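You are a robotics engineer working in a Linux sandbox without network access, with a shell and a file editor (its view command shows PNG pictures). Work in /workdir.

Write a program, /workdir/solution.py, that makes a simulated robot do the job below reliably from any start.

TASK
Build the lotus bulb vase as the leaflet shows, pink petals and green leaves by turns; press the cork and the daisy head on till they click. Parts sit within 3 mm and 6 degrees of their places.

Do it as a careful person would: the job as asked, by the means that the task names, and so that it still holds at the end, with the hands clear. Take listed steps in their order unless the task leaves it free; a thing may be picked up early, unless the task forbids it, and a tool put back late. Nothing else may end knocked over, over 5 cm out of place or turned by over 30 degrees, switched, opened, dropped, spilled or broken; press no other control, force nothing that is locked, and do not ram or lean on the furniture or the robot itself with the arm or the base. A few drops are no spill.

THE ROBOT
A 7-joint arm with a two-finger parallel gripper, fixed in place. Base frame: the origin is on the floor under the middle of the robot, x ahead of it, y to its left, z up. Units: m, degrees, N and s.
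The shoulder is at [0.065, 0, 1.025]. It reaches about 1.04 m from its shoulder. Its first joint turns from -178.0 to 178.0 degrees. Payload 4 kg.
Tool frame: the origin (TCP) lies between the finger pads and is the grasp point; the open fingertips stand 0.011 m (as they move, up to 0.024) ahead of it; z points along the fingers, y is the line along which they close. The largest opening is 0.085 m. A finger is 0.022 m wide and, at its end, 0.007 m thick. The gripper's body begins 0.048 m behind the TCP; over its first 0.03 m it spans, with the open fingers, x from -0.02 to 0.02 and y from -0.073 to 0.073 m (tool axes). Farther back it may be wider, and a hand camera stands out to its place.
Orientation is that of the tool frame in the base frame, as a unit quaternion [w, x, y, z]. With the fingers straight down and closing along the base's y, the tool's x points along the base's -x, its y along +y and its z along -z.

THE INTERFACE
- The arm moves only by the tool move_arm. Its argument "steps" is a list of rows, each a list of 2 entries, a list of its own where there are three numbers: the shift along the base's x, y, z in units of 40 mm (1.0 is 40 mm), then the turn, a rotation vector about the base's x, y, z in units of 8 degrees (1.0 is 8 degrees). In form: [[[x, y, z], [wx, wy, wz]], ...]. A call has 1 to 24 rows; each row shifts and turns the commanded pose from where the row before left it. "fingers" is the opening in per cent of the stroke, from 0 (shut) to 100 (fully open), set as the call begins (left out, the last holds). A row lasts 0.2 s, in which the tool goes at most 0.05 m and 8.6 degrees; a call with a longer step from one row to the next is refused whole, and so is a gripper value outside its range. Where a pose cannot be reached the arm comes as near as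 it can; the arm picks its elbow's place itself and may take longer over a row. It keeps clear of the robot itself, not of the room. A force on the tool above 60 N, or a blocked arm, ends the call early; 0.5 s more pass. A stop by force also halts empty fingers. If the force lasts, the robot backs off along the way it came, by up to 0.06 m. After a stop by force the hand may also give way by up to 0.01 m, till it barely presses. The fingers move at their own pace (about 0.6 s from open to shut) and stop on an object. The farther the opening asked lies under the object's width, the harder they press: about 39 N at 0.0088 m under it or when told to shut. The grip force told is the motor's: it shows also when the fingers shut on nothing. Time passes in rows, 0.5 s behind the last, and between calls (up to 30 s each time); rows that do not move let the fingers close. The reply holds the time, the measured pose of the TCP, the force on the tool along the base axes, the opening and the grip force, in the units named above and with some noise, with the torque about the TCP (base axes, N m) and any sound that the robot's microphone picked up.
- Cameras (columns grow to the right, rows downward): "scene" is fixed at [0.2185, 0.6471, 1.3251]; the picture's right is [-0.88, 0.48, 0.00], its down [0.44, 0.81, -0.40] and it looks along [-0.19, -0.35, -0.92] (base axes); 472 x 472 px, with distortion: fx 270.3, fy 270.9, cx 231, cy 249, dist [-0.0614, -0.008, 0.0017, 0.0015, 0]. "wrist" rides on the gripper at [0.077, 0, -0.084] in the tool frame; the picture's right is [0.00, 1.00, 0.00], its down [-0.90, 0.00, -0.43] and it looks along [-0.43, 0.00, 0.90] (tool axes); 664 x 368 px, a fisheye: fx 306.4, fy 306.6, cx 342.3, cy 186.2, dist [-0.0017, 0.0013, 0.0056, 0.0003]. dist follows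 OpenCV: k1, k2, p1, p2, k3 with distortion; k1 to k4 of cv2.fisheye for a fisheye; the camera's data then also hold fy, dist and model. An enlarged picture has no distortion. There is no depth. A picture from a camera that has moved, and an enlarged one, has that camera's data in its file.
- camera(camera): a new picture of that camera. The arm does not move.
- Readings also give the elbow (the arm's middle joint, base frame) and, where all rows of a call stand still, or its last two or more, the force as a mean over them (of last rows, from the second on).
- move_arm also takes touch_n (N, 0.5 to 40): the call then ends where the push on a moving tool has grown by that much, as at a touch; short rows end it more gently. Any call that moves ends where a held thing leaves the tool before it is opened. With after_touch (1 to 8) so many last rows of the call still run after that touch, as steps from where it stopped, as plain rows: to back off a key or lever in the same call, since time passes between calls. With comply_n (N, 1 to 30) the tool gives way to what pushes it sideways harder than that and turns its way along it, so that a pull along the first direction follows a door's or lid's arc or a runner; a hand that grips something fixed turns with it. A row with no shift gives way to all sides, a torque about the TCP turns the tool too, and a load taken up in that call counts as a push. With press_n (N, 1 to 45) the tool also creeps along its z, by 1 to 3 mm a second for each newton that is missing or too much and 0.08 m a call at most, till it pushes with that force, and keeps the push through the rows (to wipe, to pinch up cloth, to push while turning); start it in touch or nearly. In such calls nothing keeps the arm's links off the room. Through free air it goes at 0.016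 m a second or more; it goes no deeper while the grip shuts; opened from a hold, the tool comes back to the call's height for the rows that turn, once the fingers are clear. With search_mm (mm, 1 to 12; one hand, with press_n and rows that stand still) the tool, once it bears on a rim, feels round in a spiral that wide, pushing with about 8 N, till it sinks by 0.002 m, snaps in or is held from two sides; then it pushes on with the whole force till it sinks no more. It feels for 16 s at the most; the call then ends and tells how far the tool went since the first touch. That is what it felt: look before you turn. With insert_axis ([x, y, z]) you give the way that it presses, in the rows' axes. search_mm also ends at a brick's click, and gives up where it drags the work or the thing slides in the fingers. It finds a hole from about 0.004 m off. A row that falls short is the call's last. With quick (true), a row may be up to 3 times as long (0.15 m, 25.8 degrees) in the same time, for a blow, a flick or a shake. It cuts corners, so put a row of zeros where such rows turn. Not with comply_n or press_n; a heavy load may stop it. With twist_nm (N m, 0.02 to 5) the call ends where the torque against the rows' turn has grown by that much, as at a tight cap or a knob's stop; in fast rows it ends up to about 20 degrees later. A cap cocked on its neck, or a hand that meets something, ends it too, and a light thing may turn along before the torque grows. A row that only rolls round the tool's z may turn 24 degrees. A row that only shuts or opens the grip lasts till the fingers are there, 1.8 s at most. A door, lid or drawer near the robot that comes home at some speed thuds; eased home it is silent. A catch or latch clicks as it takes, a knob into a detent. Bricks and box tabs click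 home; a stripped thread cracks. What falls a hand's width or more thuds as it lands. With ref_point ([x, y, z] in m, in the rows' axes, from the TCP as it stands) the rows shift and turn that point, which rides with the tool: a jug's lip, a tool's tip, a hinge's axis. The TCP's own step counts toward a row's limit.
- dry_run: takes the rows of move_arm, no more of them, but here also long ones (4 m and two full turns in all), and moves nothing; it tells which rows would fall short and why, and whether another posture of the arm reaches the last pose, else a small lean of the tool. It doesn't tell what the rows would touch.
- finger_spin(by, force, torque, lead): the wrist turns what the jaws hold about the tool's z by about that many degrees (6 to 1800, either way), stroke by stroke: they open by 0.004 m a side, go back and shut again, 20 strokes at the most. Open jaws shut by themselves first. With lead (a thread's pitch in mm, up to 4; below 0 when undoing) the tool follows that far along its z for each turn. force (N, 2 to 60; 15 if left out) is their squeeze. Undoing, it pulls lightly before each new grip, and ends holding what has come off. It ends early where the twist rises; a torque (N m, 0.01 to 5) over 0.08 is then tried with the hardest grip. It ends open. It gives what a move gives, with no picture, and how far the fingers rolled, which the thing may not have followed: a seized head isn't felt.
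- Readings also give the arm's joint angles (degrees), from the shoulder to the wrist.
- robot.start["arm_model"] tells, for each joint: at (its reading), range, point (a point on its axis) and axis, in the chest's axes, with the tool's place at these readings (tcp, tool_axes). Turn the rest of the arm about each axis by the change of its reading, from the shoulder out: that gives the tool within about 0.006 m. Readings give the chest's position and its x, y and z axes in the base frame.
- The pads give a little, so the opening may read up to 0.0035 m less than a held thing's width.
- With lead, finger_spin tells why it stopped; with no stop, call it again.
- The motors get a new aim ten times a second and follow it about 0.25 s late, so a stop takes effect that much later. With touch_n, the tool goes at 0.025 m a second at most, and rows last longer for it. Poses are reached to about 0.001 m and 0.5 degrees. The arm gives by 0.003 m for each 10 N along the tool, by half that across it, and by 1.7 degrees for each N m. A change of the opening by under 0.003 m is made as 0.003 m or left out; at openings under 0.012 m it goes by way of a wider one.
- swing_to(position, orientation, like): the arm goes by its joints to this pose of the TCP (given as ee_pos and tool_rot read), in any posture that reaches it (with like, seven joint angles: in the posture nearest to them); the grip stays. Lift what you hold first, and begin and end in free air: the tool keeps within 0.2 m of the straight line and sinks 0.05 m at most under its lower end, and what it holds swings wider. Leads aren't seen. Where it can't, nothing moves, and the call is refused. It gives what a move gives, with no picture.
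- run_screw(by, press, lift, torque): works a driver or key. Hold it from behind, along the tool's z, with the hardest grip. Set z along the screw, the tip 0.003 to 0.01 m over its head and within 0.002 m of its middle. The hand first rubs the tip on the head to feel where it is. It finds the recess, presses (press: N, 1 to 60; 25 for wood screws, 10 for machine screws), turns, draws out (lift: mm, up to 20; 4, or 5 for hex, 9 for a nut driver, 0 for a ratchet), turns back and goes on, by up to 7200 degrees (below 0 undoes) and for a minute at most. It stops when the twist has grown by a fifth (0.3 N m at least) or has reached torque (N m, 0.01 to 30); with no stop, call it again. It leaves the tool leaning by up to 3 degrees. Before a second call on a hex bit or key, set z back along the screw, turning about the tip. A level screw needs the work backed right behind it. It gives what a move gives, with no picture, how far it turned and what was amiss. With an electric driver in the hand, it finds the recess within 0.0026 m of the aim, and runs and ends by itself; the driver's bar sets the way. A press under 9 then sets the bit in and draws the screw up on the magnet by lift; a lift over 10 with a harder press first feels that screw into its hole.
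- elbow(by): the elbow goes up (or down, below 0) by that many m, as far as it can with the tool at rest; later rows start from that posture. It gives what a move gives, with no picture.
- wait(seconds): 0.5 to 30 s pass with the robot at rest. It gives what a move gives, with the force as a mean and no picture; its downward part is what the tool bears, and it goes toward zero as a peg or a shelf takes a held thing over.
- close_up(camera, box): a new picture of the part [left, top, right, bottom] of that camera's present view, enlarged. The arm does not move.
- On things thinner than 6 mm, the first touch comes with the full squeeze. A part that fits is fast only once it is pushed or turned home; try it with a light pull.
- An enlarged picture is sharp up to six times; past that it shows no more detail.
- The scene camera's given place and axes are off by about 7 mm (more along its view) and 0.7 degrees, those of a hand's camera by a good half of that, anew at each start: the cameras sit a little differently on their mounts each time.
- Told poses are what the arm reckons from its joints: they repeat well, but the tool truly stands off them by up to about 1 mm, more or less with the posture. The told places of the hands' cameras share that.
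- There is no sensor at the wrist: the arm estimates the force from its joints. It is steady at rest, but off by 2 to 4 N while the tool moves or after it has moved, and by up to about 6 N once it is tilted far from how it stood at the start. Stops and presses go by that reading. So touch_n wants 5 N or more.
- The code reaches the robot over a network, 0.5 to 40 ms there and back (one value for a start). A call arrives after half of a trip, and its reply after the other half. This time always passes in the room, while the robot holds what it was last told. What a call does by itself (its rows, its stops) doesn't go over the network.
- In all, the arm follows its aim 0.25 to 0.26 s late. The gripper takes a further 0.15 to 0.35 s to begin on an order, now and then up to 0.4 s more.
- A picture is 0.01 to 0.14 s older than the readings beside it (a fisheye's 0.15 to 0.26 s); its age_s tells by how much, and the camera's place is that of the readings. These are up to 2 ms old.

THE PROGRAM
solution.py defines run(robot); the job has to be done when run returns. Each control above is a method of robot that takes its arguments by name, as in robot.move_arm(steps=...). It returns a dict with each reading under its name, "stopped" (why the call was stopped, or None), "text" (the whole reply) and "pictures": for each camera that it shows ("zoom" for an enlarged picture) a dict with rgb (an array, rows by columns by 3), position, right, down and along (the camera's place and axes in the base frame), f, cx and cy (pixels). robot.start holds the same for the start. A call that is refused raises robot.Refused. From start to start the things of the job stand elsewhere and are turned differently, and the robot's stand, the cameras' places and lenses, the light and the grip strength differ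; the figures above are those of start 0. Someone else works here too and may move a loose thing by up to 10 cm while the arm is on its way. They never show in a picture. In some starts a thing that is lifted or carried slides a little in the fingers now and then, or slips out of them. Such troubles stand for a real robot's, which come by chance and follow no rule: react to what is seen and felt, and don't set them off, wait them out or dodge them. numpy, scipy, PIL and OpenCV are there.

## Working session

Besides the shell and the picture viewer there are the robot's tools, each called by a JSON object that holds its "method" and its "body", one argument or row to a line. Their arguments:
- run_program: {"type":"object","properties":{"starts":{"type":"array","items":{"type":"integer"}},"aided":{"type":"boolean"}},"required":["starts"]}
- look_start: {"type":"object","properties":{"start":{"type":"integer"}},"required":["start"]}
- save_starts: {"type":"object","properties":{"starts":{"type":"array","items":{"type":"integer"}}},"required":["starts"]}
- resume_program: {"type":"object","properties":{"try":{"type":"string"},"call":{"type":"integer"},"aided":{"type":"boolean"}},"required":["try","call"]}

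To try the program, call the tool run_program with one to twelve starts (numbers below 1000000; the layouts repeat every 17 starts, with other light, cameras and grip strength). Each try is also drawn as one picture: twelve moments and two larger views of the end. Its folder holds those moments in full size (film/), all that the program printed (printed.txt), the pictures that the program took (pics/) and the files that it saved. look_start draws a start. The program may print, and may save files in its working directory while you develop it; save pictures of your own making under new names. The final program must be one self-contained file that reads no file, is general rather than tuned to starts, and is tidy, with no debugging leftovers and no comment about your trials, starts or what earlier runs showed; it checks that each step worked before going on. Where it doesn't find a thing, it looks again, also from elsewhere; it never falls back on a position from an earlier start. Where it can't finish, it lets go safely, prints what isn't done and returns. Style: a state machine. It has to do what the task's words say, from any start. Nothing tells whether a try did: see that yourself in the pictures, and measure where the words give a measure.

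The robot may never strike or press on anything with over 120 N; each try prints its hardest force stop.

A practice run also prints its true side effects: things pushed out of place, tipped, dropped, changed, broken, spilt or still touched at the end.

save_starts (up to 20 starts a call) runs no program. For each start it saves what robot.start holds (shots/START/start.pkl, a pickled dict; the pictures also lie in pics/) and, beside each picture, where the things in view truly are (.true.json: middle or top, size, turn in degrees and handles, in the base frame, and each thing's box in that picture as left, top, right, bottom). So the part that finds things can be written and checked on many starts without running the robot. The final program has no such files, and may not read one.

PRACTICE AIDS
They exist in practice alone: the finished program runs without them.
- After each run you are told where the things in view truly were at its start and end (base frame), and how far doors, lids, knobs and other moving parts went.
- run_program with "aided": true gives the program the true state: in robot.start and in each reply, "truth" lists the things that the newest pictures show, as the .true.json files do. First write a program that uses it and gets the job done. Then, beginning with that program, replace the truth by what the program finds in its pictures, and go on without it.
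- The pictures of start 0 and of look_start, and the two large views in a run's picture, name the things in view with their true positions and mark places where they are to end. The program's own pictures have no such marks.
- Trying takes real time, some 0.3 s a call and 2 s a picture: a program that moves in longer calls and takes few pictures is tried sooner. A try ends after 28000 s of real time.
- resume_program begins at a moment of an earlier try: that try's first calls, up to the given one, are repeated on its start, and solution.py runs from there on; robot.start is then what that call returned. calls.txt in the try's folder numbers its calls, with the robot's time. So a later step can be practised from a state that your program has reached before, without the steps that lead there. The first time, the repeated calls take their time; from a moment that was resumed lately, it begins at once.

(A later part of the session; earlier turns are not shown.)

```bash
cd /workdir && cat src/70_job.py
```

```text
# --------------------------------------------------------------------------------------- job

# What a part is fitted to, its seats in that thing's frame, how far it slides in, how far short of the seat it may
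# be let go, how far aside it is held so that the camera sees past it, whether it clicks, and the push (N) that gets it on.
Fitting = namedtuple("Fitting", "base seats entry spare aside clicks force", defaults=[0.0, 0.0, False, 0.0])

FITTINGS = {
    "large ring": Fitting("disc", [frame(origin=4 * MM * UP)], 8 * MM, spare=0.5 * MM),
    "bulb": Fitting("disc", [frame(origin=-2 * MM * UP)], 10 * MM),
    "small ring": Fitting("bulb", [frame(origin=79.5 * MM * UP)], 34 * MM, spare=0.7 * MM),
    "cork": Fitting("bulb", [frame(origin=100 * MM * UP)], 10 * MM, spare=MM, aside=0.015, clicks=True),
    "petal": Fitting("disc", DISC.seats[0::2], Disc.SLOT_DEPTH),
    "leaf": Fitting("disc", DISC.seats[1::2], Disc.SLOT_DEPTH),
    "stem": Fitting("cork", [frame(origin=4 * MM * UP)], 18 * MM),
    "daisy": Fitting("stem", [frame(origin=70 * MM * UP)], 8 * MM, spare=3 * MM, aside=0.03, clicks=True, force=35.0),
}


class Job:
    """The state machine.  Each state is a method that returns the next state, or None at the end.

    survey -> choose -> (locate) -> approach -> grasp -> carry -> insert -> (straighten) -> release -> check -> accept -> choose

    `accept` first sends a part that has not clicked to `press`, and a leaning daisy to `centre`.  A part that can't be
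    fitted as it lies is taken to a stopover (`set_down`), and from there taken anew.  After a setback `recover` goes on
    with find_base, drag, back_out (-> put_down) or stand_back, and with give_up when its patience is used up.
    """
    HOVER, RIM, SQUEEZE, PRESS, PATIENCE = 14 * MM, 2.3 * MM, 9 * MM, 53.0, 60
    OFFSETS = np.array(list(product(np.linspace(-3.6, 3.6, 25), repeat=2))) * MM
    NUDGES = np.r_[1.5 * heading(np.arange(0, 360, 60)), 3 * heading(np.arange(0, 360, 30))] * MM

    def __init__(self, robot):
        self.arm = Arm(robot)
        self.camera, self.scene = Camera(self.arm), Scene(table=self.arm.pose[2, 3] - 0.2)
        self.planner = Planner(self.arm, self.camera, self.scene)
        self.lookout = Lookout(self.planner)
        self.seated, self.once_seated = {}, set()
        self.setbacks, self.back_outs, self.centrings = Counter(), 0, 0
        self.part = self.plan = self.held = self.shoved = self.sag = None

    # ---- what is where

    @property
    def fitting(self):
        return FITTINGS[self.part.name]

    def waiting(self):
        return [part for part in self.scene.parts if part not in self.seated]

    def free_seats(self, name):
        fitting = FITTINGS[name]
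        base = next(thing for thing in [self.scene.disc] + self.scene.parts if thing.name == fitting.base)
        taken = [berth.seat for part, berth in self.seated.items() if part.name == name]
        return [Berth(base, local, fitting.entry, fitting.spare, seat) for seat, local in enumerate(fitting.seats)
                if seat not in taken and base.pose is not None]

    def in_turn(self, state):
        """This state, unless an earlier part has to be fitted again first."""
        return state if self.waiting()[0].name == self.part.name else self.choose

    def stopovers(self):
        return (self.planner.stick_stands if isinstance(self.part.shape, Stick) else self.planner.resting_places)(self.part)

    def nearest_seat(self, pose):
        return min(self.free_seats(self.part.name), key=lambda berth: length(origin(berth.pose) - origin(pose)))

    def in_seat(self):
        """Whether the part sits in a seat; one that has to click may still stand a little proud."""
        seat, pose = self.nearest_seat(self.part.pose).pose, self.part.pose
        distance, angle = gap(self.part.shape.twin(seat, pose), pose)
        return distance < (7 * MM if self.fitting.clicks else 3 * MM) and angle < 6.5

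    @staticmethod
    def likely_poses(shape, seat):
        """The ways in which a part may sit in its seat: sticks and the stem have play, and lean."""
        if isinstance(shape, Stick):
            return [seat @ frame(turn([1, 0, 0], lean)) for lean in (-3, 3)]
        if shape not in (STEM, DAISY):
            return [seat]
        foot = inverse(FITTINGS["daisy"].seats[0]) if shape is DAISY else frame()
        return [seat] + [seat @ foot @ frame(turn(heading(way), 2.5)) @ inverse(foot) for way in range(0, 360, 60)]

    def move_along(self, thing, pose):
        """Gives a thing a new pose, and with it everything that is fitted to it."""
        for part, berth in self.seated.items():
            if berth.base is thing:
                self.move_along(part, pose @ inverse(thing.pose) @ part.pose)
        thing.pose = pose

    def unseat(self, part):
        """Takes a part, and all that was fitted to it, off the list of what is done."""
        for other in [other for other, berth in self.seated.items() if berth.base is part]:
            self.unseat(other)
        del self.seated[part]
        part.forget()

    def measure_seated(self, part):
        guesses, slack = [part.pose], (0.5, 0.5, 0.5, 0.3, 0.3, 0.1)
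        if part.shape is BULB:
            guesses += [shifted(part.pose, nudge) for nudge in self.NUDGES]
        if part.shape is STEM:
            guesses, slack = guesses + self.likely_poses(STEM, self.seated[part].pose), (0.3, 0.3, 0.3, 2, 2, 0.1)
        seen = self.lookout.measure(part, guesses, slack)
        return Sighting(seen.merit, seen.pose)

    def sight(self, berth):
        """Measures the things that carry a berth from the lowest up, as far as they are in view; the highest has to show."""
        stack, missing = [berth.base] * (berth.base is not self.scene.ground), []
        while stack and stack[0] in self.seated:
            stack.insert(0, self.seated[stack[0]].base)
        for base in stack:
            if base not in self.seated:
                seen = self.lookout.measure_base(base, origin(base.pose if base is self.scene.disc else berth.pose))
            elif self.lookout.in_view(base) > 0.2:
                seen = self.measure_seated(base)
            else:
                continue
            missing = [] if seen.merit > 0.4 else missing + [base]
            if not missing:
                self.move_along(base, seen.pose)
        if missing and missing[0] in self.seated and self.back_outs:
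            self.unseat(missing[0])
            raise Setback(f"the {missing[0].name} has come out")
        if missing:
            self.shoved = stack[0]
            raise Shoved(f"the {missing[0].name} is not where it was")

    def target(self):
        return self.part.shape.twin(self.plan.berth.pose, self.plan.release @ self.held)

    def hand_for(self, short, aside=(0, 0)):
        """The hand's pose that holds the part this far short of its berth."""
        return shifted(self.target() @ frame(origin=[*aside, 0]), short * self.plan.berth.way_out) @ inverse(self.held)

    def hover(self):
        """The hand's pose over the berth, just high enough for the camera to see all of the held part."""
        hands = [self.hand_for(self.plan.berth.entry + self.HOVER + higher) for higher in (0, 0.02, 0.04, 0.06)]
        hands = [shifted(hand, -self.fitting.aside * unit(hand[:3, 0] * [1, 1, 0])) for hand in hands]
        screen, points = self.scene.screen(self.part), place(self.held, self.part.shape.balls[:, :3])
        return min(hands, key=lambda hand: (self.arm.ease(hand) < 0, screen(place(hand, points), origin(hand @ self.camera.mount)).sum()))

    def offset(self):
        """Where the held part is, seen from its berth."""
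        return origin(inverse(self.target()) @ self.arm.pose @ self.held)

    def holding(self):
        return self.held is not None and self.arm.opening > self.plan.grip.width - self.SQUEEZE + 2.5 * MM

    def hold_on(self):
        if not self.holding():
            raise Setback(f"the {self.part.name} slipped out")

    def replan(self, seats):
        """Chooses anew where to take the held part."""
        self.plan = self.planner.plan(self.part, seats, self.stopovers, Grip(inverse(self.held), self.plan.grip.width, 0.0))

    def bring(self, hand):
        if self.holding():
            self.planner.travel(hand, (self.part,), place_balls(self.held, self.part.shape.balls))
        else:
            self.planner.travel(hand)

    # ---- states

    def survey(self):
        arm = self.arm
        arm.unfold(self.lookout.perch(azimuth(origin(arm.pose) - arm.shoulder)))
        arm.raise_elbow()
        self.lookout.survey()
        return self.choose

    def choose(self):
        waiting = self.waiting()
        if not waiting:
            return self.leave
        alike = [part for part in waiting if part.name == waiting[0].name]
        self.part = min(alike, key=lambda part: (self.setbacks[part] // 10, part.last is None, part.pose is None))
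        self.arm.clicked = self.part in self.once_seated
        return self.approach if self.part.pose is not None else self.locate

    def locate(self):
        """Looks for the part where it may be; one that was lost over its seat may have fallen in."""
        part, leads = self.part, []
        if part.last is not None:
            seat, leads = self.nearest_seat(part.last).pose, [[part.last]]
            if length((origin(seat) - origin(part.last))[:2]) < 0.045:
                spun = [seat @ yawed(angle) for angle in part.shape.spins[1:]]
                leads.insert(0, self.likely_poses(part.shape, seat) + spun + [part.last])
        self.lookout.search(part, leads)
        return self.accept if self.in_seat() else self.choose

    def approach(self):
        part, planner = self.part, self.planner
        for _ in range(4):
            plan = planner.plan(part, self.free_seats(part.name), self.stopovers)
            planner.set_fingers(plan.opening)
            planner.travel(along(plan.hand, -planner.BACK_OFF))
            if not self.lookout.confirm(part):
                planner.failed.append(plan.hand)
                raise Setback(f"the {part.name} is not where it was")
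            hand = part.shape.twin(part.pose, plan.hand @ inverse(plan.grip.hand)) @ plan.grip.hand
            distance, angle = gap(hand, plan.hand)
            if distance < 8 * MM and angle < 10 and np.isfinite(planner.effort(hand[None], (plan.opening,), (part,), least=-MM)[0]):
                self.plan = plan._replace(hand=hand)
                return self.grasp
        raise Setback(f"the {part.name} looks different each time")

    def grasp(self):
        arm, part, hand, grip = self.arm, self.part, self.plan.hand, self.plan.grip
        arm.follow([along(hand, -0.035), along(hand, -0.022)], step=0.01)
        arm.follow([along(hand, -3 * MM)], step=4 * MM, touch_n=7)
        if not arm.stopped:
            arm.settle(along(hand, -3 * MM), -axis_of(hand), 0.5 * MM)
            arm.follow([hand], step=1.5 * MM, touch_n=7)
        if gap(arm.pose, hand)[0] > 2 * MM:
            self.planner.failed.append(hand)
            raise Setback(f"the fingers met something on the way to the {part.name}")
        if grip.sink.any():
            arm.follow([hand @ frame(origin=grip.sink)], step=1.5 * MM)
        arm.grip(grip.width - self.SQUEEZE)
        if abs(arm.opening - grip.width + MM) > 4 * MM:
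            self.planner.failed.append(hand)
            raise Setback(f"the fingers missed the {part.name}")
        held = inverse(arm.pose) @ part.pose
        self.held = shifted(held, [0, -place(held, origin(grip.hand)[2] * UP)[1], 0])
        arm.clicked, self.back_outs = False, 0
        self.once_seated.discard(part)
        way = axis_of(part.pose) if tilt_of(part.pose) < 30 else UP
        if not arm.follow([shifted(arm.aim, 0.024 * way)], step=4 * MM):
            raise Setback(f"the {part.name} did not come along")
        return self.carry

    def carry(self):
        arm, part, berth = self.arm, self.part, self.plan.berth
        self.hold_on()
        self.bring(self.hover())
        seen = self.lookout.measure_held(part, self.held)
        self.hold_on()
        if seen.score > Lookout.PRESENT:
            part.pose, self.held = seen.pose, inverse(arm.pose) @ seen.pose
        elif berth.entry:
            raise Setback(f"the {part.name} does not show in the fingers")
        self.sight(berth)
        if np.isinf(self.planner.effort(self.hand_for(berth.spare)[None], (arm.opening,), (part,), least=-2.5 * MM)[0]):
            raise Setback(f"the {part.name} has turned in the fingers")
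        return self.insert if berth.entry else self.set_down

    def set_down(self):
        self.arm.follow([self.hand_for(9 * MM), self.hand_for(-MM)], step=1.5 * MM, touch_n=5)
        return self.release

    def insert(self):
        """Lowers the part into its berth; where it meets the rim, tries the likeliest spot that is left.

        The stem tips away from a miss, so it gets only a few tries before it is looked at anew.
        """
        arm, berth, back = self.arm, self.plan.berth, self.plan.berth.way_out
        flat = isinstance(self.part.shape, Stick)
        spread = np.array([0.6 if flat else 1.0, 1.0]) * MM
        uphill = -unit(self.target()[2, :2]) * MM * (tilt_of(berth.pose) > 15)
        chances = (1 + length(self.OFFSETS / spread) ** 2 / 4) ** -2.5
        for _ in range(2 if berth.base.shape is STEM else 5 if uphill.any() else 8):
            aside = self.OFFSETS[chances.argmax()] - 0.4 * uphill
            above = self.hand_for(berth.entry + 2 * MM, aside)
            if arm.follow([shifted(above, 3.9 * MM * back), above], step=1.5 * MM, touch_n=9):
                arm.settle(above, back, 0.25 * MM, origin(self.held))
            self.hold_on()
            if arm.stopped:
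                raise Setback(f"the {self.part.name} touched too early")
            touches = self.feel_in(aside, uphill)
            if arm.clicked or self.offset()[2] < berth.spare + (4.5 if flat or self.part.shape is CORK else 2.5) * MM:
                return self.straighten if berth.base.shape is STEM else self.release
            for touch in touches:
                miss = (self.OFFSETS - touch[:2]) * spread / MM ** 2
                chances *= 1 - 0.9 * np.exp(-length(miss / 0.65) ** 2)
            if self.offset()[2] < berth.entry - self.RIM:
                chances *= np.exp(-length(miss) ** 2)
            arm.follow([shifted(arm.aim, (berth.entry + 4 * MM - self.offset()[2]) * back)], step=2 * MM)
        raise Setback(f"the {self.part.name} does not go in")

    def lower(self, aside, force):
        """Lowers the part over a spot until it touches; returns where it then is."""
        self.arm.follow([self.hand_for(min(self.plan.berth.spare, MM) - 2.5 * MM, aside)], step=MM, touch_n=force)
        self.hold_on()
        return self.offset()

    def try_again(self, force, by=(0, 0), rock=0.0):
        """Lowers the part once more, after a step aside or after rocking it about its foot."""
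        foot = frame(origin=3 * MM * UP)
        aside = self.offset()[:2] + by
        self.held = self.held @ foot @ frame(turn([1, 0, 0], rock)) @ inverse(foot)
        self.arm.follow([self.hand_for(self.offset()[2], aside)])
        return self.lower(aside, force)

    def feel_in(self, aside, uphill):
        """Works the part in at one spot; returns the places where it was held up.

        On the low rim of a slanted slot it steps uphill till the high wall catches it.  A stick that jams is rocked.
        """
        berth, touches = self.plan.berth, [self.lower(aside, 5)]
        rim = berth.entry - self.RIM
        while uphill.any() and touches[-1][2] > rim and len(touches) < 4:
            touches.append(self.try_again(5, by=0.9 * uphill))
        if berth.spare + MM < touches[-1][2] < rim:
            touches.append(self.try_again(6))
        for rocks in ((2, 1.5, 1.5), (-4, -1.5, -1.5)) if isinstance(self.part.shape, Stick) else [[0]]:
            for rock in rocks:
                if not berth.spare + 2 * MM < touches[-1][2] < rim:
                    break
                touches.append(self.try_again(7, rock=rock))
                if touches[-1][2] > touches[-2][2] - 0.7 * MM:
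                    break
        if self.fitting.force and not self.arm.clicked:
            self.arm.push(-berth.way_out, self.fitting.force, touches[-1][2] + 4 * MM)
            self.hold_on()
        return touches

    def straighten(self):
        """Stands the stem upright by the head that is now on it."""
        stem, short = self.plan.berth.base, self.offset()[2]
        stem.pose = level(stem.pose)
        self.arm.follow([self.hand_for(short)], step=0.7 * MM)
        self.arm.follow([shifted(self.arm.aim, origin(self.hand_for(short)) - origin(self.arm.pose))], step=0.7 * MM)
        return self.release

    def release(self):
        self.let_go()
        if self.plan.berth.seat is None:
            self.part.pose = self.part.pose if self.plan.berth.entry else self.scene.laid(self.part.shape, self.part.pose)
            self.setbacks[self.part] += 1
            return self.in_turn(self.approach) if self.setbacks[self.part] <= self.PATIENCE else self.give_up
        return self.check

    def let_go(self):
        arm = self.arm
        if self.held is not None:
            self.part.pose, self.held = arm.pose @ self.held, None
        arm.grip(self.plan.grip.width + self.planner.LET_GO)
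        arm.follow([along(arm.aim, -0.01)], step=4 * MM)
        arm.follow([along(arm.aim, 0.01 - self.planner.BACK_OFF)], step=0.012)

    def check(self):
        part, berth = self.part, self.nearest_seat(self.part.pose)
        self.arm.grip(self.plan.grip.width + 0.02)
        if not self.fitting.clicks:
            self.sight(berth)
        seats = self.likely_poses(part.shape, part.shape.twin(berth.pose, part.pose))
        guesses = [along(seat, proud * MM) for proud in (0, 3, 6, 10) for seat in seats]
        seen = self.lookout.measure(part, guesses, (0.7, 0.7, 1.5, 2, 2, 3))
        part.pose = seen.pose
        if seen.score < Lookout.PRESENT or not self.in_seat():
            raise Setback(f"the {part.name} does not sit as it should")
        return self.accept

    def accept(self):
        if self.fitting.clicks and not self.arm.clicked:
            return self.press
        berth = self.nearest_seat(self.part.pose)
        if self.part.shape is DAISY and self.centrings < 5:
            self.sag = self.lookout.measure_aside(self.part, berth.pose[2, 3], self.seated[berth.base].base)
            if length(self.sag) > 1.6 * MM:
                return self.centre
        self.seated[self.part] = berth
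        self.once_seated.add(self.part)
        return self.choose

    def centre(self):
        """Stands a leaning daisy up: the fingers come together round the place where its boss ought to be."""
        arm, planner, grip, sag = self.arm, self.planner, DAISY.grips[0], self.sag
        self.centrings += 1
        upright = shifted(level(self.part.pose), MM * UP - sag)
        hand = planner.easiest([upright @ yawed(azimuth(sag) + side) @ grip.hand for side in (-90, 90)], 0.035, (self.part,))
        planner.set_fingers(0.035)
        planner.travel(along(hand, -0.03))
        arm.follow([along(hand, -0.012), hand], step=4 * MM)
        arm.settle(hand, UP, 0.3 * MM)
        arm.grip(grip.width + 4 * MM)
        arm.grip(grip.width + 0.5 * MM)
        self.let_go()
        return self.check

    def press(self):
        """Presses on the part's top with shut fingers."""
        arm, part, planner = self.arm, self.part, self.planner
        top = place(part.pose, part.shape.profile[-1, 1] * UP)
        hand = planner.easiest([hand_at(hand_turn(yaw), top, fingertip(0) + 3 * MM) for yaw in range(0, 360, 15)], 0)
        planner.travel(along(hand, -0.03))
        arm.grip(0)
        arm.follow([along(hand, -0.012), hand], step=4 * MM)
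        arm.settle(hand, UP, 0.3 * MM, fingertip(0) * UP)
        arm.push(-UP, self.PRESS, 16 * MM)
        arm.follow([along(hand, -planner.BACK_OFF)], step=0.01)
        if not arm.clicked:
            raise Setback(f"the {part.name} did not click")
        return self.check

    def leave(self):
        if self.scene.disc.pose is not None:
            self.lookout.overview(azimuth(origin(self.scene.disc.pose) - self.arm.shoulder))

    # ---- setbacks

    def recover(self, state, trouble):
        print(f"Setback: {trouble}")
        self.setbacks[self.part] += {Lost: 21, OutOfGrasp: 3}.get(type(trouble), 1)
        if state in (self.give_up, self.leave):
            return self.leave if state == self.give_up else None
        if self.setbacks[self.part] > self.PATIENCE:
            return self.give_up
        if self.part is None:
            return self.survey
        if isinstance(trouble, Shoved):
            return self.find_base
        if isinstance(trouble, OutOfGrasp) and not self.holding():
            return self.drag
        return self.back_out if self.holding() else self.stand_back

    def find_base(self):
        """Finds the shoved disc or board from both sides, past whatever the hand holds, and then measures it."""
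        scene, base, shots = self.scene, self.shoved, []
        for aside in (-22, 22):
            self.bring(self.lookout.perch(azimuth(origin(scene.disc.pose) - self.arm.shoulder) + aside))
            self.arm.rest()
            shots.append(self.camera.wide())
        shown, pose = (spot_rim(shots, base.pose, 0.2) if base is scene.disc else
                       spot_boards(shots, scene, self.lookout.white)[scene.boards.index(base)])
        if shown < 0.45:
            raise Setback(f"the {base.name} does not show")
        self.move_along(base, pose)
        shown, pose = self.lookout.measure_base(base, origin(base.pose))
        if shown > 0.4:
            self.move_along(base, pose)
        return self.back_out if self.holding() else self.stand_back

    def drag(self):
        """Drags the part into the open with the shut fingertips."""
        arm, part = self.arm, self.part
        start, end = self.planner.drag(part)
        self.planner.failed.append(start)
        self.planner.set_fingers(0)
        self.planner.travel(shifted(start, 0.015 * UP))
        arm.follow([shifted(start, -6 * MM * UP)], step=1.5 * MM, touch_n=5)
        pressed = shifted(arm.pose, -2.5 * MM * UP)
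        arm.follow([pressed], step=1.5 * MM)
        arm.follow([shifted(pressed, origin(end) - origin(start))], step=3 * MM, touch_n=12)
        part.pose = shifted(part.pose, (origin(arm.pose) - origin(start)) * [1, 1, 0])
        arm.follow([shifted(arm.pose, 0.015 * UP)], step=4 * MM)
        return self.stand_back

    def back_out(self):
        """Draws the held part back, and chooses anew where to take it; later on, a stopover, where it is gripped anew."""
        pose = self.arm.pose @ self.held
        self.arm.follow([shifted(self.arm.aim, 0.012 * (axis_of(pose) if tilt_of(pose) < 30 else UP))], step=4 * MM)
        self.planner.failed.append(self.plan.release)
        self.back_outs += 1
        if self.back_outs < 5:
            with suppress(OutOfGrasp):
                self.replan(self.free_seats(self.part.name) if self.back_outs < 3 else [])
                return self.carry
        return self.put_down

    def put_down(self):
        """Sets the held part down in a free spot, however it sits in the fingers."""
        self.bring(self.planner.landing(self.part, self.held))
        self.touch_down()
        return self.stand_back

    def touch_down(self):
        self.arm.follow([shifted(self.arm.aim, (self.scene.table - self.arm.aim[2, 3]) * UP)], step=2 * MM, touch_n=6)
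        self.let_go()

    def stand_back(self):
        """Takes the empty hand out of the way, to look for the part again."""
        arm, part = self.arm, self.part
        if self.held is not None:
            part.pose, self.held = self.scene.dropped(part.shape, arm.pose @ self.held), None
        arm.grip(arm.opening + 8 * MM)
        arm.follow([along(arm.aim, -0.03)], step=0.006)
        arm.grip(max(arm.opening, 0.04))
        part.forget()
        return self.in_turn(self.locate)

    def give_up(self):
        """Sets down what the hand still holds."""
        if self.holding():
            with suppress(Setback):
                self.bring(self.planner.landing(self.part, self.held))
            self.touch_down()
        return self.leave


def run(robot):
    job = Job(robot)
    state = job.survey
    while state is not None:
        try:
            state = state()
        except Exception as trouble:  # whatever goes wrong, the hand has to end clear and empty
            state = job.recover(state, trouble)
    missing = [part.name for part in job.waiting()]
    print("Not done: " + ", ".join(missing) + "." if missing else "The vase is built.")
```

```bash
cd /workdir && cat src/40_shapes.py
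```

```text
# ------------------------------------------------------------------------------------ shapes
# Sizes are written in mm.  Every shape stands on its own z axis.

# The hand's pose in the part's frame, the width held, how awkward it is, and a shift (tool axes) that presses it on the floor.
Grip = namedtuple("Grip", "hand width cost sink", defaults=[np.zeros(3)])

# Colours, as ranges of log(red / green), log(green / blue) and log(green), measured against the disc's white.
PINK = ((0.33, 1.1), (-0.4, 0.04), (-1.8, 0.1))
LEAF_GREEN = ((-2.0, 0.07), (0.8, 3.0), (-1.8, 0.1))
STEM_GREEN = ((-2.5, -0.6), (0.6, 3.0), (-1.8, 0.2))
YELLOW = ((0.08, 0.32), (1.0, 3.5), (-0.9, 0.5))
TAN = ((0.245, 0.46), (0.38, 1.3), (-1.6, 0.1))
SALMON = ((0.18, 0.55), (-0.08, 0.16), (-0.75, 0.5))
WHITE = ((-0.1, 0.09), (-0.12, 0.15), (-1.0, 0.6))
BLACK = ((-1.5, 1.5), (-1.5, 1.5), (-5.0, -1.7))
PALE_WOOD = ((-0.04, 0.32), (0.18, 0.75), (-0.8, 0.5))
IN_GLARE = {PINK: ((0.22, 0.5), (-0.4, -0.05), (-1.0, 0.4)), LEAF_GREEN: ((-2.0, -0.1), (0.15, 1.0), (-1.0, 0.4))}


def pinkness(rgb):
    return (0.5 * (rgb[..., 0] + rgb[..., 2]) - rgb[..., 1]) / (rgb.mean(-1) + 10)


def greenness(rgb):
    return (rgb[..., 1] - 0.7 * rgb[..., 0] - 0.3 * rgb[..., 2]) / (rgb.mean(-1) + 10)


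def darkness(rgb):
    return -np.log(rgb.mean(-1) + 20)


def line(a, b, outward, spacing):
    count = max(1, int(length(b - a) / spacing))
    share = (np.arange(count)[:, None] + 0.5) / count
    return a + share * (b - a), np.tile(unit(b - a), (count, 1)), np.tile(outward, (count, 1))


def circle(radius, height, spacing):
    outward = heading(np.linspace(0, 360, max(12, int(2 * np.pi * radius / spacing)), endpoint=False))
    return radius * outward + height * UP, np.cross(UP, outward), outward


def polygon(corners, spacing):
    """The sides of a level polygon whose corners run anticlockwise."""
    return [line(a, b, unit(np.cross(b - a, UP)), spacing) for a, b in zip(corners, np.roll(corners, -1, 0))]


def joined(pieces):
    return [np.concatenate(column) for column in zip(*pieces)]


def core(radius, *heights):
    """Points in and round the axis, for a shape's marks."""
    return MM * np.concatenate([np.r_[[height * UP], radius * heading(np.arange(0, 360, 60)) + height * UP]
                                for height in heights])


def beads(points, radius):
    return np.c_[points, np.full(len(points), radius)]


def prism(corners):
    """The planes (normal, offset) that bound everything under a level polygon."""
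    normals = unit(np.cross(np.roll(corners, -1, 0) - corners, UP))
    return np.r_[np.c_[normals, -(normals * corners).sum(1)], [[0, 0, 1, -corners[0, 2]]]]


class Shape:
    """What a thing looks like, what room it takes and how it may be held.

    `outline(eye)` gives the edge points seen from a place, their tangents, and directions out of the shape.
    `balls` and `solids` fill it, `turns` leave it the same to the fingers, and `rests` are the ways in which it
    may lie about: its tilt, its turn about its own axis, and how deep it stands in a holder.  From its `topples` it
    falls into a rest.  `marks` are sets of points inside it with the colour that shows there; it is noticed by a
    `patch` of the first colour (inner radius, outer radius, and the least share of it that has this colour).
    """
    tint, marks, patch = None, (), None
    balls, solids = np.zeros((0, 4)), ()
    turns, spins, tilts = np.arange(360), [0], range(0, 181, 15)
    grips, rests, topples, mouths = (), (), (), ()

    def marks_from(self, eye):
        return self.marks

    def above(self, sunk):
        """The shape as it shows when it stands this deep in a holder."""
        return self

    def middle(self, pose):
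        return place(pose, 0.5 * (self.balls[:, :3].min(0) + self.balls[:, :3].max(0)))

    def extent(self):
        return (length(self.balls[:, :3] - self.middle(frame())) + self.balls[:, 3]).max()

    def twin(self, pose, like):
        """Of the poses that differ from `pose` only by one of the shape's turns, the nearest to `like`."""
        twins = pose @ np.array([yawed(angle) for angle in self.turns])
        return twins[(twins[:, :3, :3] * like[:3, :3]).sum((1, 2)).argmax()]

    def allow(self, height, width, depths, pitches, asides=(0,), side=0, cost=0.0):
        """Adds the grips across `width` at this height for which the hand clears the shape."""
        for depth, pitch, aside in product(depths, pitches, asides):
            rotation = turn(UP, side) @ turn([0, 1, 0], pitch) @ hand_turn(0)
            hand = hand_at(rotation, height * MM * UP, fingertip(width * MM) - depth * MM, aside * MM)
            gaps = box_gaps(place_balls(inverse(hand), self.balls), width * MM)
            if gaps[:, :2].min() > -0.6 * MM and gaps[:, 2:].min() > -0.1 * MM:
                awkward = min(abs(pitch) / 45, 1.6) ** 2 + 0.5 * (1 - depth / max(depths)) + abs(aside) / 10
                self.add_grip(hand, width, cost + awkward)

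    def add_grip(self, hand, width, cost, sink=np.zeros(3)):
        """A grip costs more where the camera sees the held part end on, or square from the side."""
        view = between(origin(hand @ NOMINAL_MOUNT), UP)
        self.grips += (Grip(hand, width * MM, cost + np.interp(view, (0, 20, 55, 80), (2, 0, 0, 1.5)), sink),)


class Lathe(Shape):
    """A turned shape, given by (radius, height) from the foot up; `rims` are circles that show as edges."""

    def __init__(self, profile, rims, rests, marks, patch):
        self.profile, self.rests, self.marks, self.patch = np.array(profile) * MM, rests, marks, patch
        self.rims = joined([circle(radius * MM, height * MM, 1.2 * MM) for radius, height in rims])
        corners = np.r_[[[0, self.profile[0, 1]]], self.profile, [[0, self.profile[-1, 1]]]]
        corners = np.insert(corners, 1, 0, axis=1)
        skin = joined([line(a, b, unit(np.cross([0, 1, 0], b - a)), MM) for a, b in zip(corners, corners[1:])])
        self.flanks = [column[np.abs(skin[2][:, 0]) > 0.1] for column in skin]
        middles = np.arange(corners[0, 2] + 2 * MM, corners[-1, 2] - MM, 3 * MM)[:, None] * UP
        inner = np.c_[middles, length(middles[:, None] - skin[0]).min(1)]
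        outer = [(r, z) for r, z in rims if (r, z) in profile]
        self.balls = np.concatenate([inner] + [beads(circle((r - 0.5) * MM, np.clip(z, 0.5, profile[-1][1] - 0.5) * MM,
                                                           4 * MM)[0], 0.5 * MM) for r, z in outer])

    def hides(self, points, eye):
        path = points[:, None] + unit(eye - points)[:, None] * MM * np.geomspace(0.6, 90, 40)[:, None]
        radius = np.interp(path[..., 2], self.profile[:, 1] + 1e-9 * np.arange(len(self.profile)), self.profile[:, 0], 0, 0)
        return (length(path[..., :2]) < radius - 0.08 * MM).any(1)

    def pieces(self, eye):
        points, _, normals = self.flanks
        cosine = ((normals * points).sum(1) - normals[:, 2] * eye[2]) / (normals[:, 0] * length(eye[:2]) + 1e-12)
        edge = np.abs(cosine) < 1
        pieces = [self.rims]
        for sign in (-1, 1):
            outward = heading(azimuth(eye) + sign * np.degrees(np.arccos(cosine[edge])))
            columns = [column[edge, :1] * outward + column[edge, 2:] * UP for column in self.flanks]
            kept = np.unique(np.cumsum(length(np.diff(columns[0], axis=0, prepend=0))) // MM, return_index=True)[1]
            pieces.append([column[kept] for column in columns])
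        return pieces

    def outline(self, eye):
        columns = joined(self.pieces(eye))
        shown = ~self.hides(columns[0], eye)
        return [column[shown] for column in columns]


class Daisy(Lathe):
    """A hub and a boss, with eight flat petals between them."""
    RADIUS, UNDERSIDE, TOP = 28 * MM, 8 * MM, 9.5 * MM
    spins, topples = np.arange(0, 45, 5), [(58, 22.5, 0)]

    def __init__(self):
        super().__init__([(7, 0), (7, 9.5), (8.5, 9.5), (8.5, 18.5), (5, 22)], [(7, 0), (8.5, 18.5), (5, 22)],
                         [(0, 0, 0), (27, 22.5, 0), (153, 22.5, 0), (180, 0, 0)],
                         [(WHITE, MM * (21 * heading(np.arange(0, 360, 45)) + 9 * UP)), (YELLOW, core(4, 20))], (14, 26, 0.3))
        side = [(15, 5.5), (19, 7.5), (24.5, 6.75), (28, 3)]
        corners = np.array([(x, -y, 0) for x, y in side] + [(x, y, 0) for x, y in side[::-1]]) * MM
        petals = [place(yawed(45 * k), corners) for k in range(8)]
        self.petals = joined([piece for petal in petals for piece in polygon(petal, 1.6 * MM)[:-1]])
        middle = 0.5 * (self.UNDERSIDE + self.TOP)
        self.balls = np.concatenate([self.balls] + [beads(circle(r * MM, middle, 4 * MM)[0], 0.75 * MM)
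                                                    for r in (12, 17, 22, 27.2)])

    def marks_from(self, eye):
        return self.marks if eye[2] > self.TOP else [self.marks[0], (STEM_GREEN, core(4, 2))]

    def pieces(self, eye):
        """The edge of the petals' near face, and that of the far face where their sides show."""
        points, tangents, outwards = self.petals
        near, far = (self.TOP, self.UNDERSIDE) if eye[2] > self.TOP else (self.UNDERSIDE, self.TOP)
        facing = (unit(eye - points) * outwards).sum(1) > 0.15
        return super().pieces(eye) + [(points + near * UP, tangents, outwards),
                                      [column[facing] for column in (points + far * UP, tangents, outwards)]]

    def hides(self, points, eye):
        rise = 0.5 * (self.UNDERSIDE + self.TOP) - points[:, 2]
        share = rise / (eye[2] - points[:, 2])
        crossing = points + share[:, None] * (eye - points)
        return super().hides(points, eye) | (share > 0) & (np.abs(rise) > MM) & (length(crossing[:, :2]) < self.RADIUS)


class Ring(Shape):
    """Pearls with spacers between them; the origin is the ring's middle."""
    rests, spins, tilts = [(0, 0, 0)], np.arange(0, 25, 4), range(0, 61, 10)

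    def __init__(self, radius, pearl, count):
        self.radius, self.pearl = radius * MM, pearl * MM
        self.balls = beads(self.radius * heading(np.linspace(0, 360, 2 * count, endpoint=False)), self.pearl)
        self.marks, self.patch = [(WHITE, self.balls[::2, :3])], (radius - pearl, radius + pearl, 0.35)

    def outline(self, eye):
        middles = self.balls[::2, :3]
        sight = unit(eye - middles)
        tangent = np.cross(UP, middles)
        across = unit(np.cross(tangent, sight))
        beside = np.cross(sight, across)
        pieces = []
        for angle in np.radians(np.add.outer([0, 180], [-30, -15, 0, 15, 30]).ravel()):
            outward = np.cos(angle) * across + np.sin(angle) * beside
            pieces.append((middles + self.pearl * outward, np.cross(sight, outward), outward))
        return joined(pieces)


class Stick(Shape):
    """A petal or leaf: x across its width, y through its thickness, z from its foot to its tip."""
    turns = np.array([0, 180])
    rests, patch = [(0, 90, 10), (2.7, 90, 10), (90, 90, 0)], (0, 16, 0.08)

    def __init__(self, size, tint, colour, sunk=0):
        self.tint = tint
        self.above = lru_cache(None)(lambda sunk: Stick(size, tint, colour, sunk))
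        self.marks = [(colour, MM * np.array(list(product((-5, 0, 5), [0], np.linspace(16, size - 14, 6)))))]
        side = ([(9, sunk)] if sunk else [(7.4, 0), (9, 1.6)]) + [(9, size - 32), (7.8, size - 21), (5.5, size - 10.5), (0, size)]
        self.corners = np.array([(x, 0, z) for x, z in side + [(-x, z) for x, z in side[-2::-1]]]) * [0.99, 1, 1] * MM
        widths, heights = zip(*side)
        self.balls = np.array([(share * (np.interp(z, heights, widths) - 1), 0, z, 1)
                               for z in np.linspace(1, size - 2, size // 5) for share in (-1, 0, 1)]) * MM

    def outline(self, eye):
        front = np.array([0, np.sign(eye[1]) * MM, 0])
        pieces = []
        for a, b in zip(self.corners, np.roll(self.corners, -1, 0)):
            outward = unit(np.cross([0, 1, 0], b - a))
            face = -front if outward @ (eye - a) > 0 else front
            pieces.append(line(a + face, b + face, outward, 0.6 * MM if a[2] == b[2] else 1.5 * MM))
        return joined(pieces)

    def allow_corners(self, heights, floor_costs):
        """Adds the grips for a stick that lies on one face, with a corner of the fingertips reaching past the other.

        Where there is no room under the stick, the corners are pressed on the floor, which holds less well:
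        `floor_costs` tells how much so for each slant of the hand.
        """
        deep = [(slant, 5, 1.0) for slant in (-60, -50, -40, -30, -15, 15, 30, 45)]
        shallow = [(sign * slant, -1, cost) for slant, cost in floor_costs.items() for sign in (-1, 1)]
        for height, (slant, depth, cost), sign in product(heights, deep + shallow, (-1, 1)):
            rotation = turn(UP, 90) @ turn([0, 1, 0], sign * (90 + slant)) @ hand_turn(0)
            down = np.array([0, -sign * MM, 0])
            hand = hand_at(rotation, height * MM * UP + depth * down, fingertip(18 * MM), np.sign(sign * slant) * 11 * MM)
            self.add_grip(hand, 18, cost + abs(height - heights[0]) / 20, 7 * down @ rotation * (depth < 0))


class Slots(Shape):
    """Slots for sticks; each mouth is a pose with its x axis along the slot."""
    tint = staticmethod(darkness)

    def __init__(self, mouths):
        self.mouths, pieces = mouths, []
        for mouth, sign in product(mouths, (-1, 1)):
            beside, out = MM * mouth[:3, :2].T
            side, end = origin(mouth) + sign * 1.32 * out, origin(mouth) + sign * 9.33 * beside
            pieces.append(line(side - 8.5 * beside, side + 8.5 * beside, sign * unit(out), 1.5 * MM))
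            pieces.append(line(end - 0.6 * out, end + 0.6 * out, sign * unit(beside), 0.39 * MM))
        self.edges = joined(pieces)

    def outline(self, eye):
        return self.edges


class Disc(Slots):
    """The slotted disc; its origin is the middle of its top face, with a slot on its x axis."""
    RADIUS, THICKNESS, HUB, SLOT_RADIUS, SLOT_DEPTH, SLANT = 75 * MM, 20 * MM, 8 * MM, 50 * MM, 14 * MM, 23.0
    turns = np.arange(0, 360, 45)

    def __init__(self):
        super().__init__([yawed(way - 90, self.SLOT_RADIUS * heading(way)) for way in range(0, 360, 45)])
        self.solids = [prism(circle(self.RADIUS, 0, 1)[0]), prism(circle(18 * MM, self.HUB, 1)[0])]
        self.seats = [along(mouth @ frame(turn([1, 0, 0], -self.SLANT)), -self.SLOT_DEPTH) for mouth in self.mouths]


class Board(Shape):
    """A board with its holders, each given as x and y of its middle, its sizes along them, and its top."""
    SIZE, THICKNESS, HOLDER, SLOT_DEPTH = (240, 260), 8, 19, 10

    def __init__(self, holders, slots=()):
        slabs = [np.array([(x + i * a / 2, y + j * b / 2, top) for i, j in ((-1, -1), (1, -1), (1, 1), (-1, 1))]) * MM
                 for x, y, a, b, top in [(0, 0, *self.SIZE, self.THICKNESS)] + holders]
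        self.solids = [prism(slab) for slab in slabs]
        self.edges = joined([piece for slab in slabs for piece in polygon(slab, 4 * MM)])
        self.mouths = [yawed(90, MM * np.array(slot)) for slot in slots]

    def outline(self, eye):
        return self.edges


class Leaflet(Shape):
    """The leaflet's A-frame; its origin is the middle of the printed face's lower edge, and y points behind."""
    WIDTH, DEPTH, HEIGHT, MARGIN = 0.42, 0.193, 0.265, 0.008

    def __init__(self):
        foot, ridge = np.array([self.WIDTH / 2, 0, 0]), np.array([0, self.DEPTH / 2, self.HEIGHT])
        front, back = unit(np.cross(foot, ridge)), unit(np.cross(foot, ridge)) * [1, -1, 1]
        planes = np.array([[*front, 0], [*back, -back @ ridge], [1, 0, 0, -foot[0]], [-1, 0, 0, -foot[0]], [*UP, -ridge[2]]])
        self.solids = [planes - [0, 0, 0, self.MARGIN]]
        self.edges = joined([line(-foot, foot, -ridge, 5 * MM), line(foot, foot + ridge, foot, 3 * MM),
                             line(-foot, ridge - foot, -foot, 3 * MM)])

    def outline(self, eye):
        return self.edges


PITCHES = np.arange(-170, 181, 10)
GLOBE = [(30 * np.cos(a), 42 + 30 * np.sin(a)) for a in np.radians(np.arange(-55, 41, 0.5))]

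BULB = Lathe([(11, 0), (12, 1.5), (12, 10), (17, 10), (17, 12), (14.5, 12), (14.5, 15.5)] + GLOBE +
             [(19, 69), (16.2, 76), (14.4, 83), (13.4, 88), (12.9, 91), (12.9, 108.4), (12.2, 110)],
             [(11, 0), (17, 10), (12.2, 110), (10.3, 110)], [(0, 0, 0), (0, 0, 10), (105, 0, 0)],
             [(SALMON, core(20, 32, 51)), (BLACK, core(5, 102))], (0, 31, 0.15))
BULB.allow(100, 26, [8], [-20, -10, 0, 10, 20])
BULB.allow(42, 60, [8, 13], PITCHES, cost=0.5)

CORK = Lathe([(8, 0), (9.4, 2.5), (9.4, 10), (13.5, 10), (13.5, 20.8), (12.5, 22)],
             [(8, 0), (13.5, 10), (12.5, 22), (3.5, 22)], [(0, 0, 0), (67, 0, 0), (90, 0, 0), (180, 0, 0)],
             [(TAN, np.r_[core(6, 4), core(10, 13, 19)])], (0, 12, 0.4))
CORK.allow(16, 27, [3, 4.5], PITCHES)
CORK.allow(15, 27, [3], [-150, -140, -130, -50, -40, 40, 50, 130, 140, 150], asides=(-6, 6))

STEM = Lathe([(1.6, 0), (2, 1), (2, 33), (4, 33), (6.5, 37), (6.5, 46.8), (4, 50), (2, 50), (2, 67.2), (3, 67.2), (4.5, 70), (2, 70),
              (2, 77.2), (1.35, 78)], [(1.6, 0), (6.5, 46.8), (4.5, 70), (1.35, 78)], [(0, 0, 12), (83, 0, 0), (95, 0, 0)],
             [(STEM_GREEN, np.r_[core(4, 39, 45), core(0.5, 22, 62)])], (0, 8, 0.35))
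STEM.tint = greenness
STEM.allow(42, 13, [3, 7], PITCHES, asides=(-6, 0, 6))

DAISY = Daisy()
DAISY.allow(15, 17, [3.2], [0])
DAISY.allow(15, 17, [2], [-10, 10], cost=0.2)
DAISY.allow(3, 14, [2, 4], PITCHES[np.abs(PITCHES) > 90], asides=(-7.5, 0, 7.5))

LARGE_RING, SMALL_RING = Ring(23.5, 3.8, 15), Ring(18.5, 3.0, 14)
LARGE_RING.allow(0, 54.6, [3.0], [0])
SMALL_RING.allow(0, 43, [2.2, 4], [0])

PETAL, LEAF = Stick(88, pinkness, PINK), Stick(66, greenness, LEAF_GREEN)
PETAL.allow(40, 18, [6], np.arange(-30, 31, 5), side=90)
LEAF.allow(30, 18, [6], np.arange(-30, 31, 5), side=90)
LEAF.allow(30, 18, [4], np.arange(-20, 21, 5), asides=(-6, 6), side=90)
PETAL.allow_corners((44, 55, 28, 12), {12: 3.5, 25: 3.0, 40: 7.0})
LEAF.allow_corners((33, 22, 10), {12: 3.0, 25: 5.0, 40: 7.0})

DISC = Disc()
BRIDGE = np.array([-28.75, -45, 16]) * MM  # the middle of a stick that lies across the inner rails of the trimmings board
PETAL_BOARD = Board([(0, 0, 200, 130, 18)], product((-75, -25, 25, 75), (-40, 40), [18]))
TRIMMINGS_BOARD = Board([(0, 70, 220, 70, 20)] + [(x, -45, 6, 60, 15) for x in (-76.7, -53.3, -4.2, 14.2)])
```

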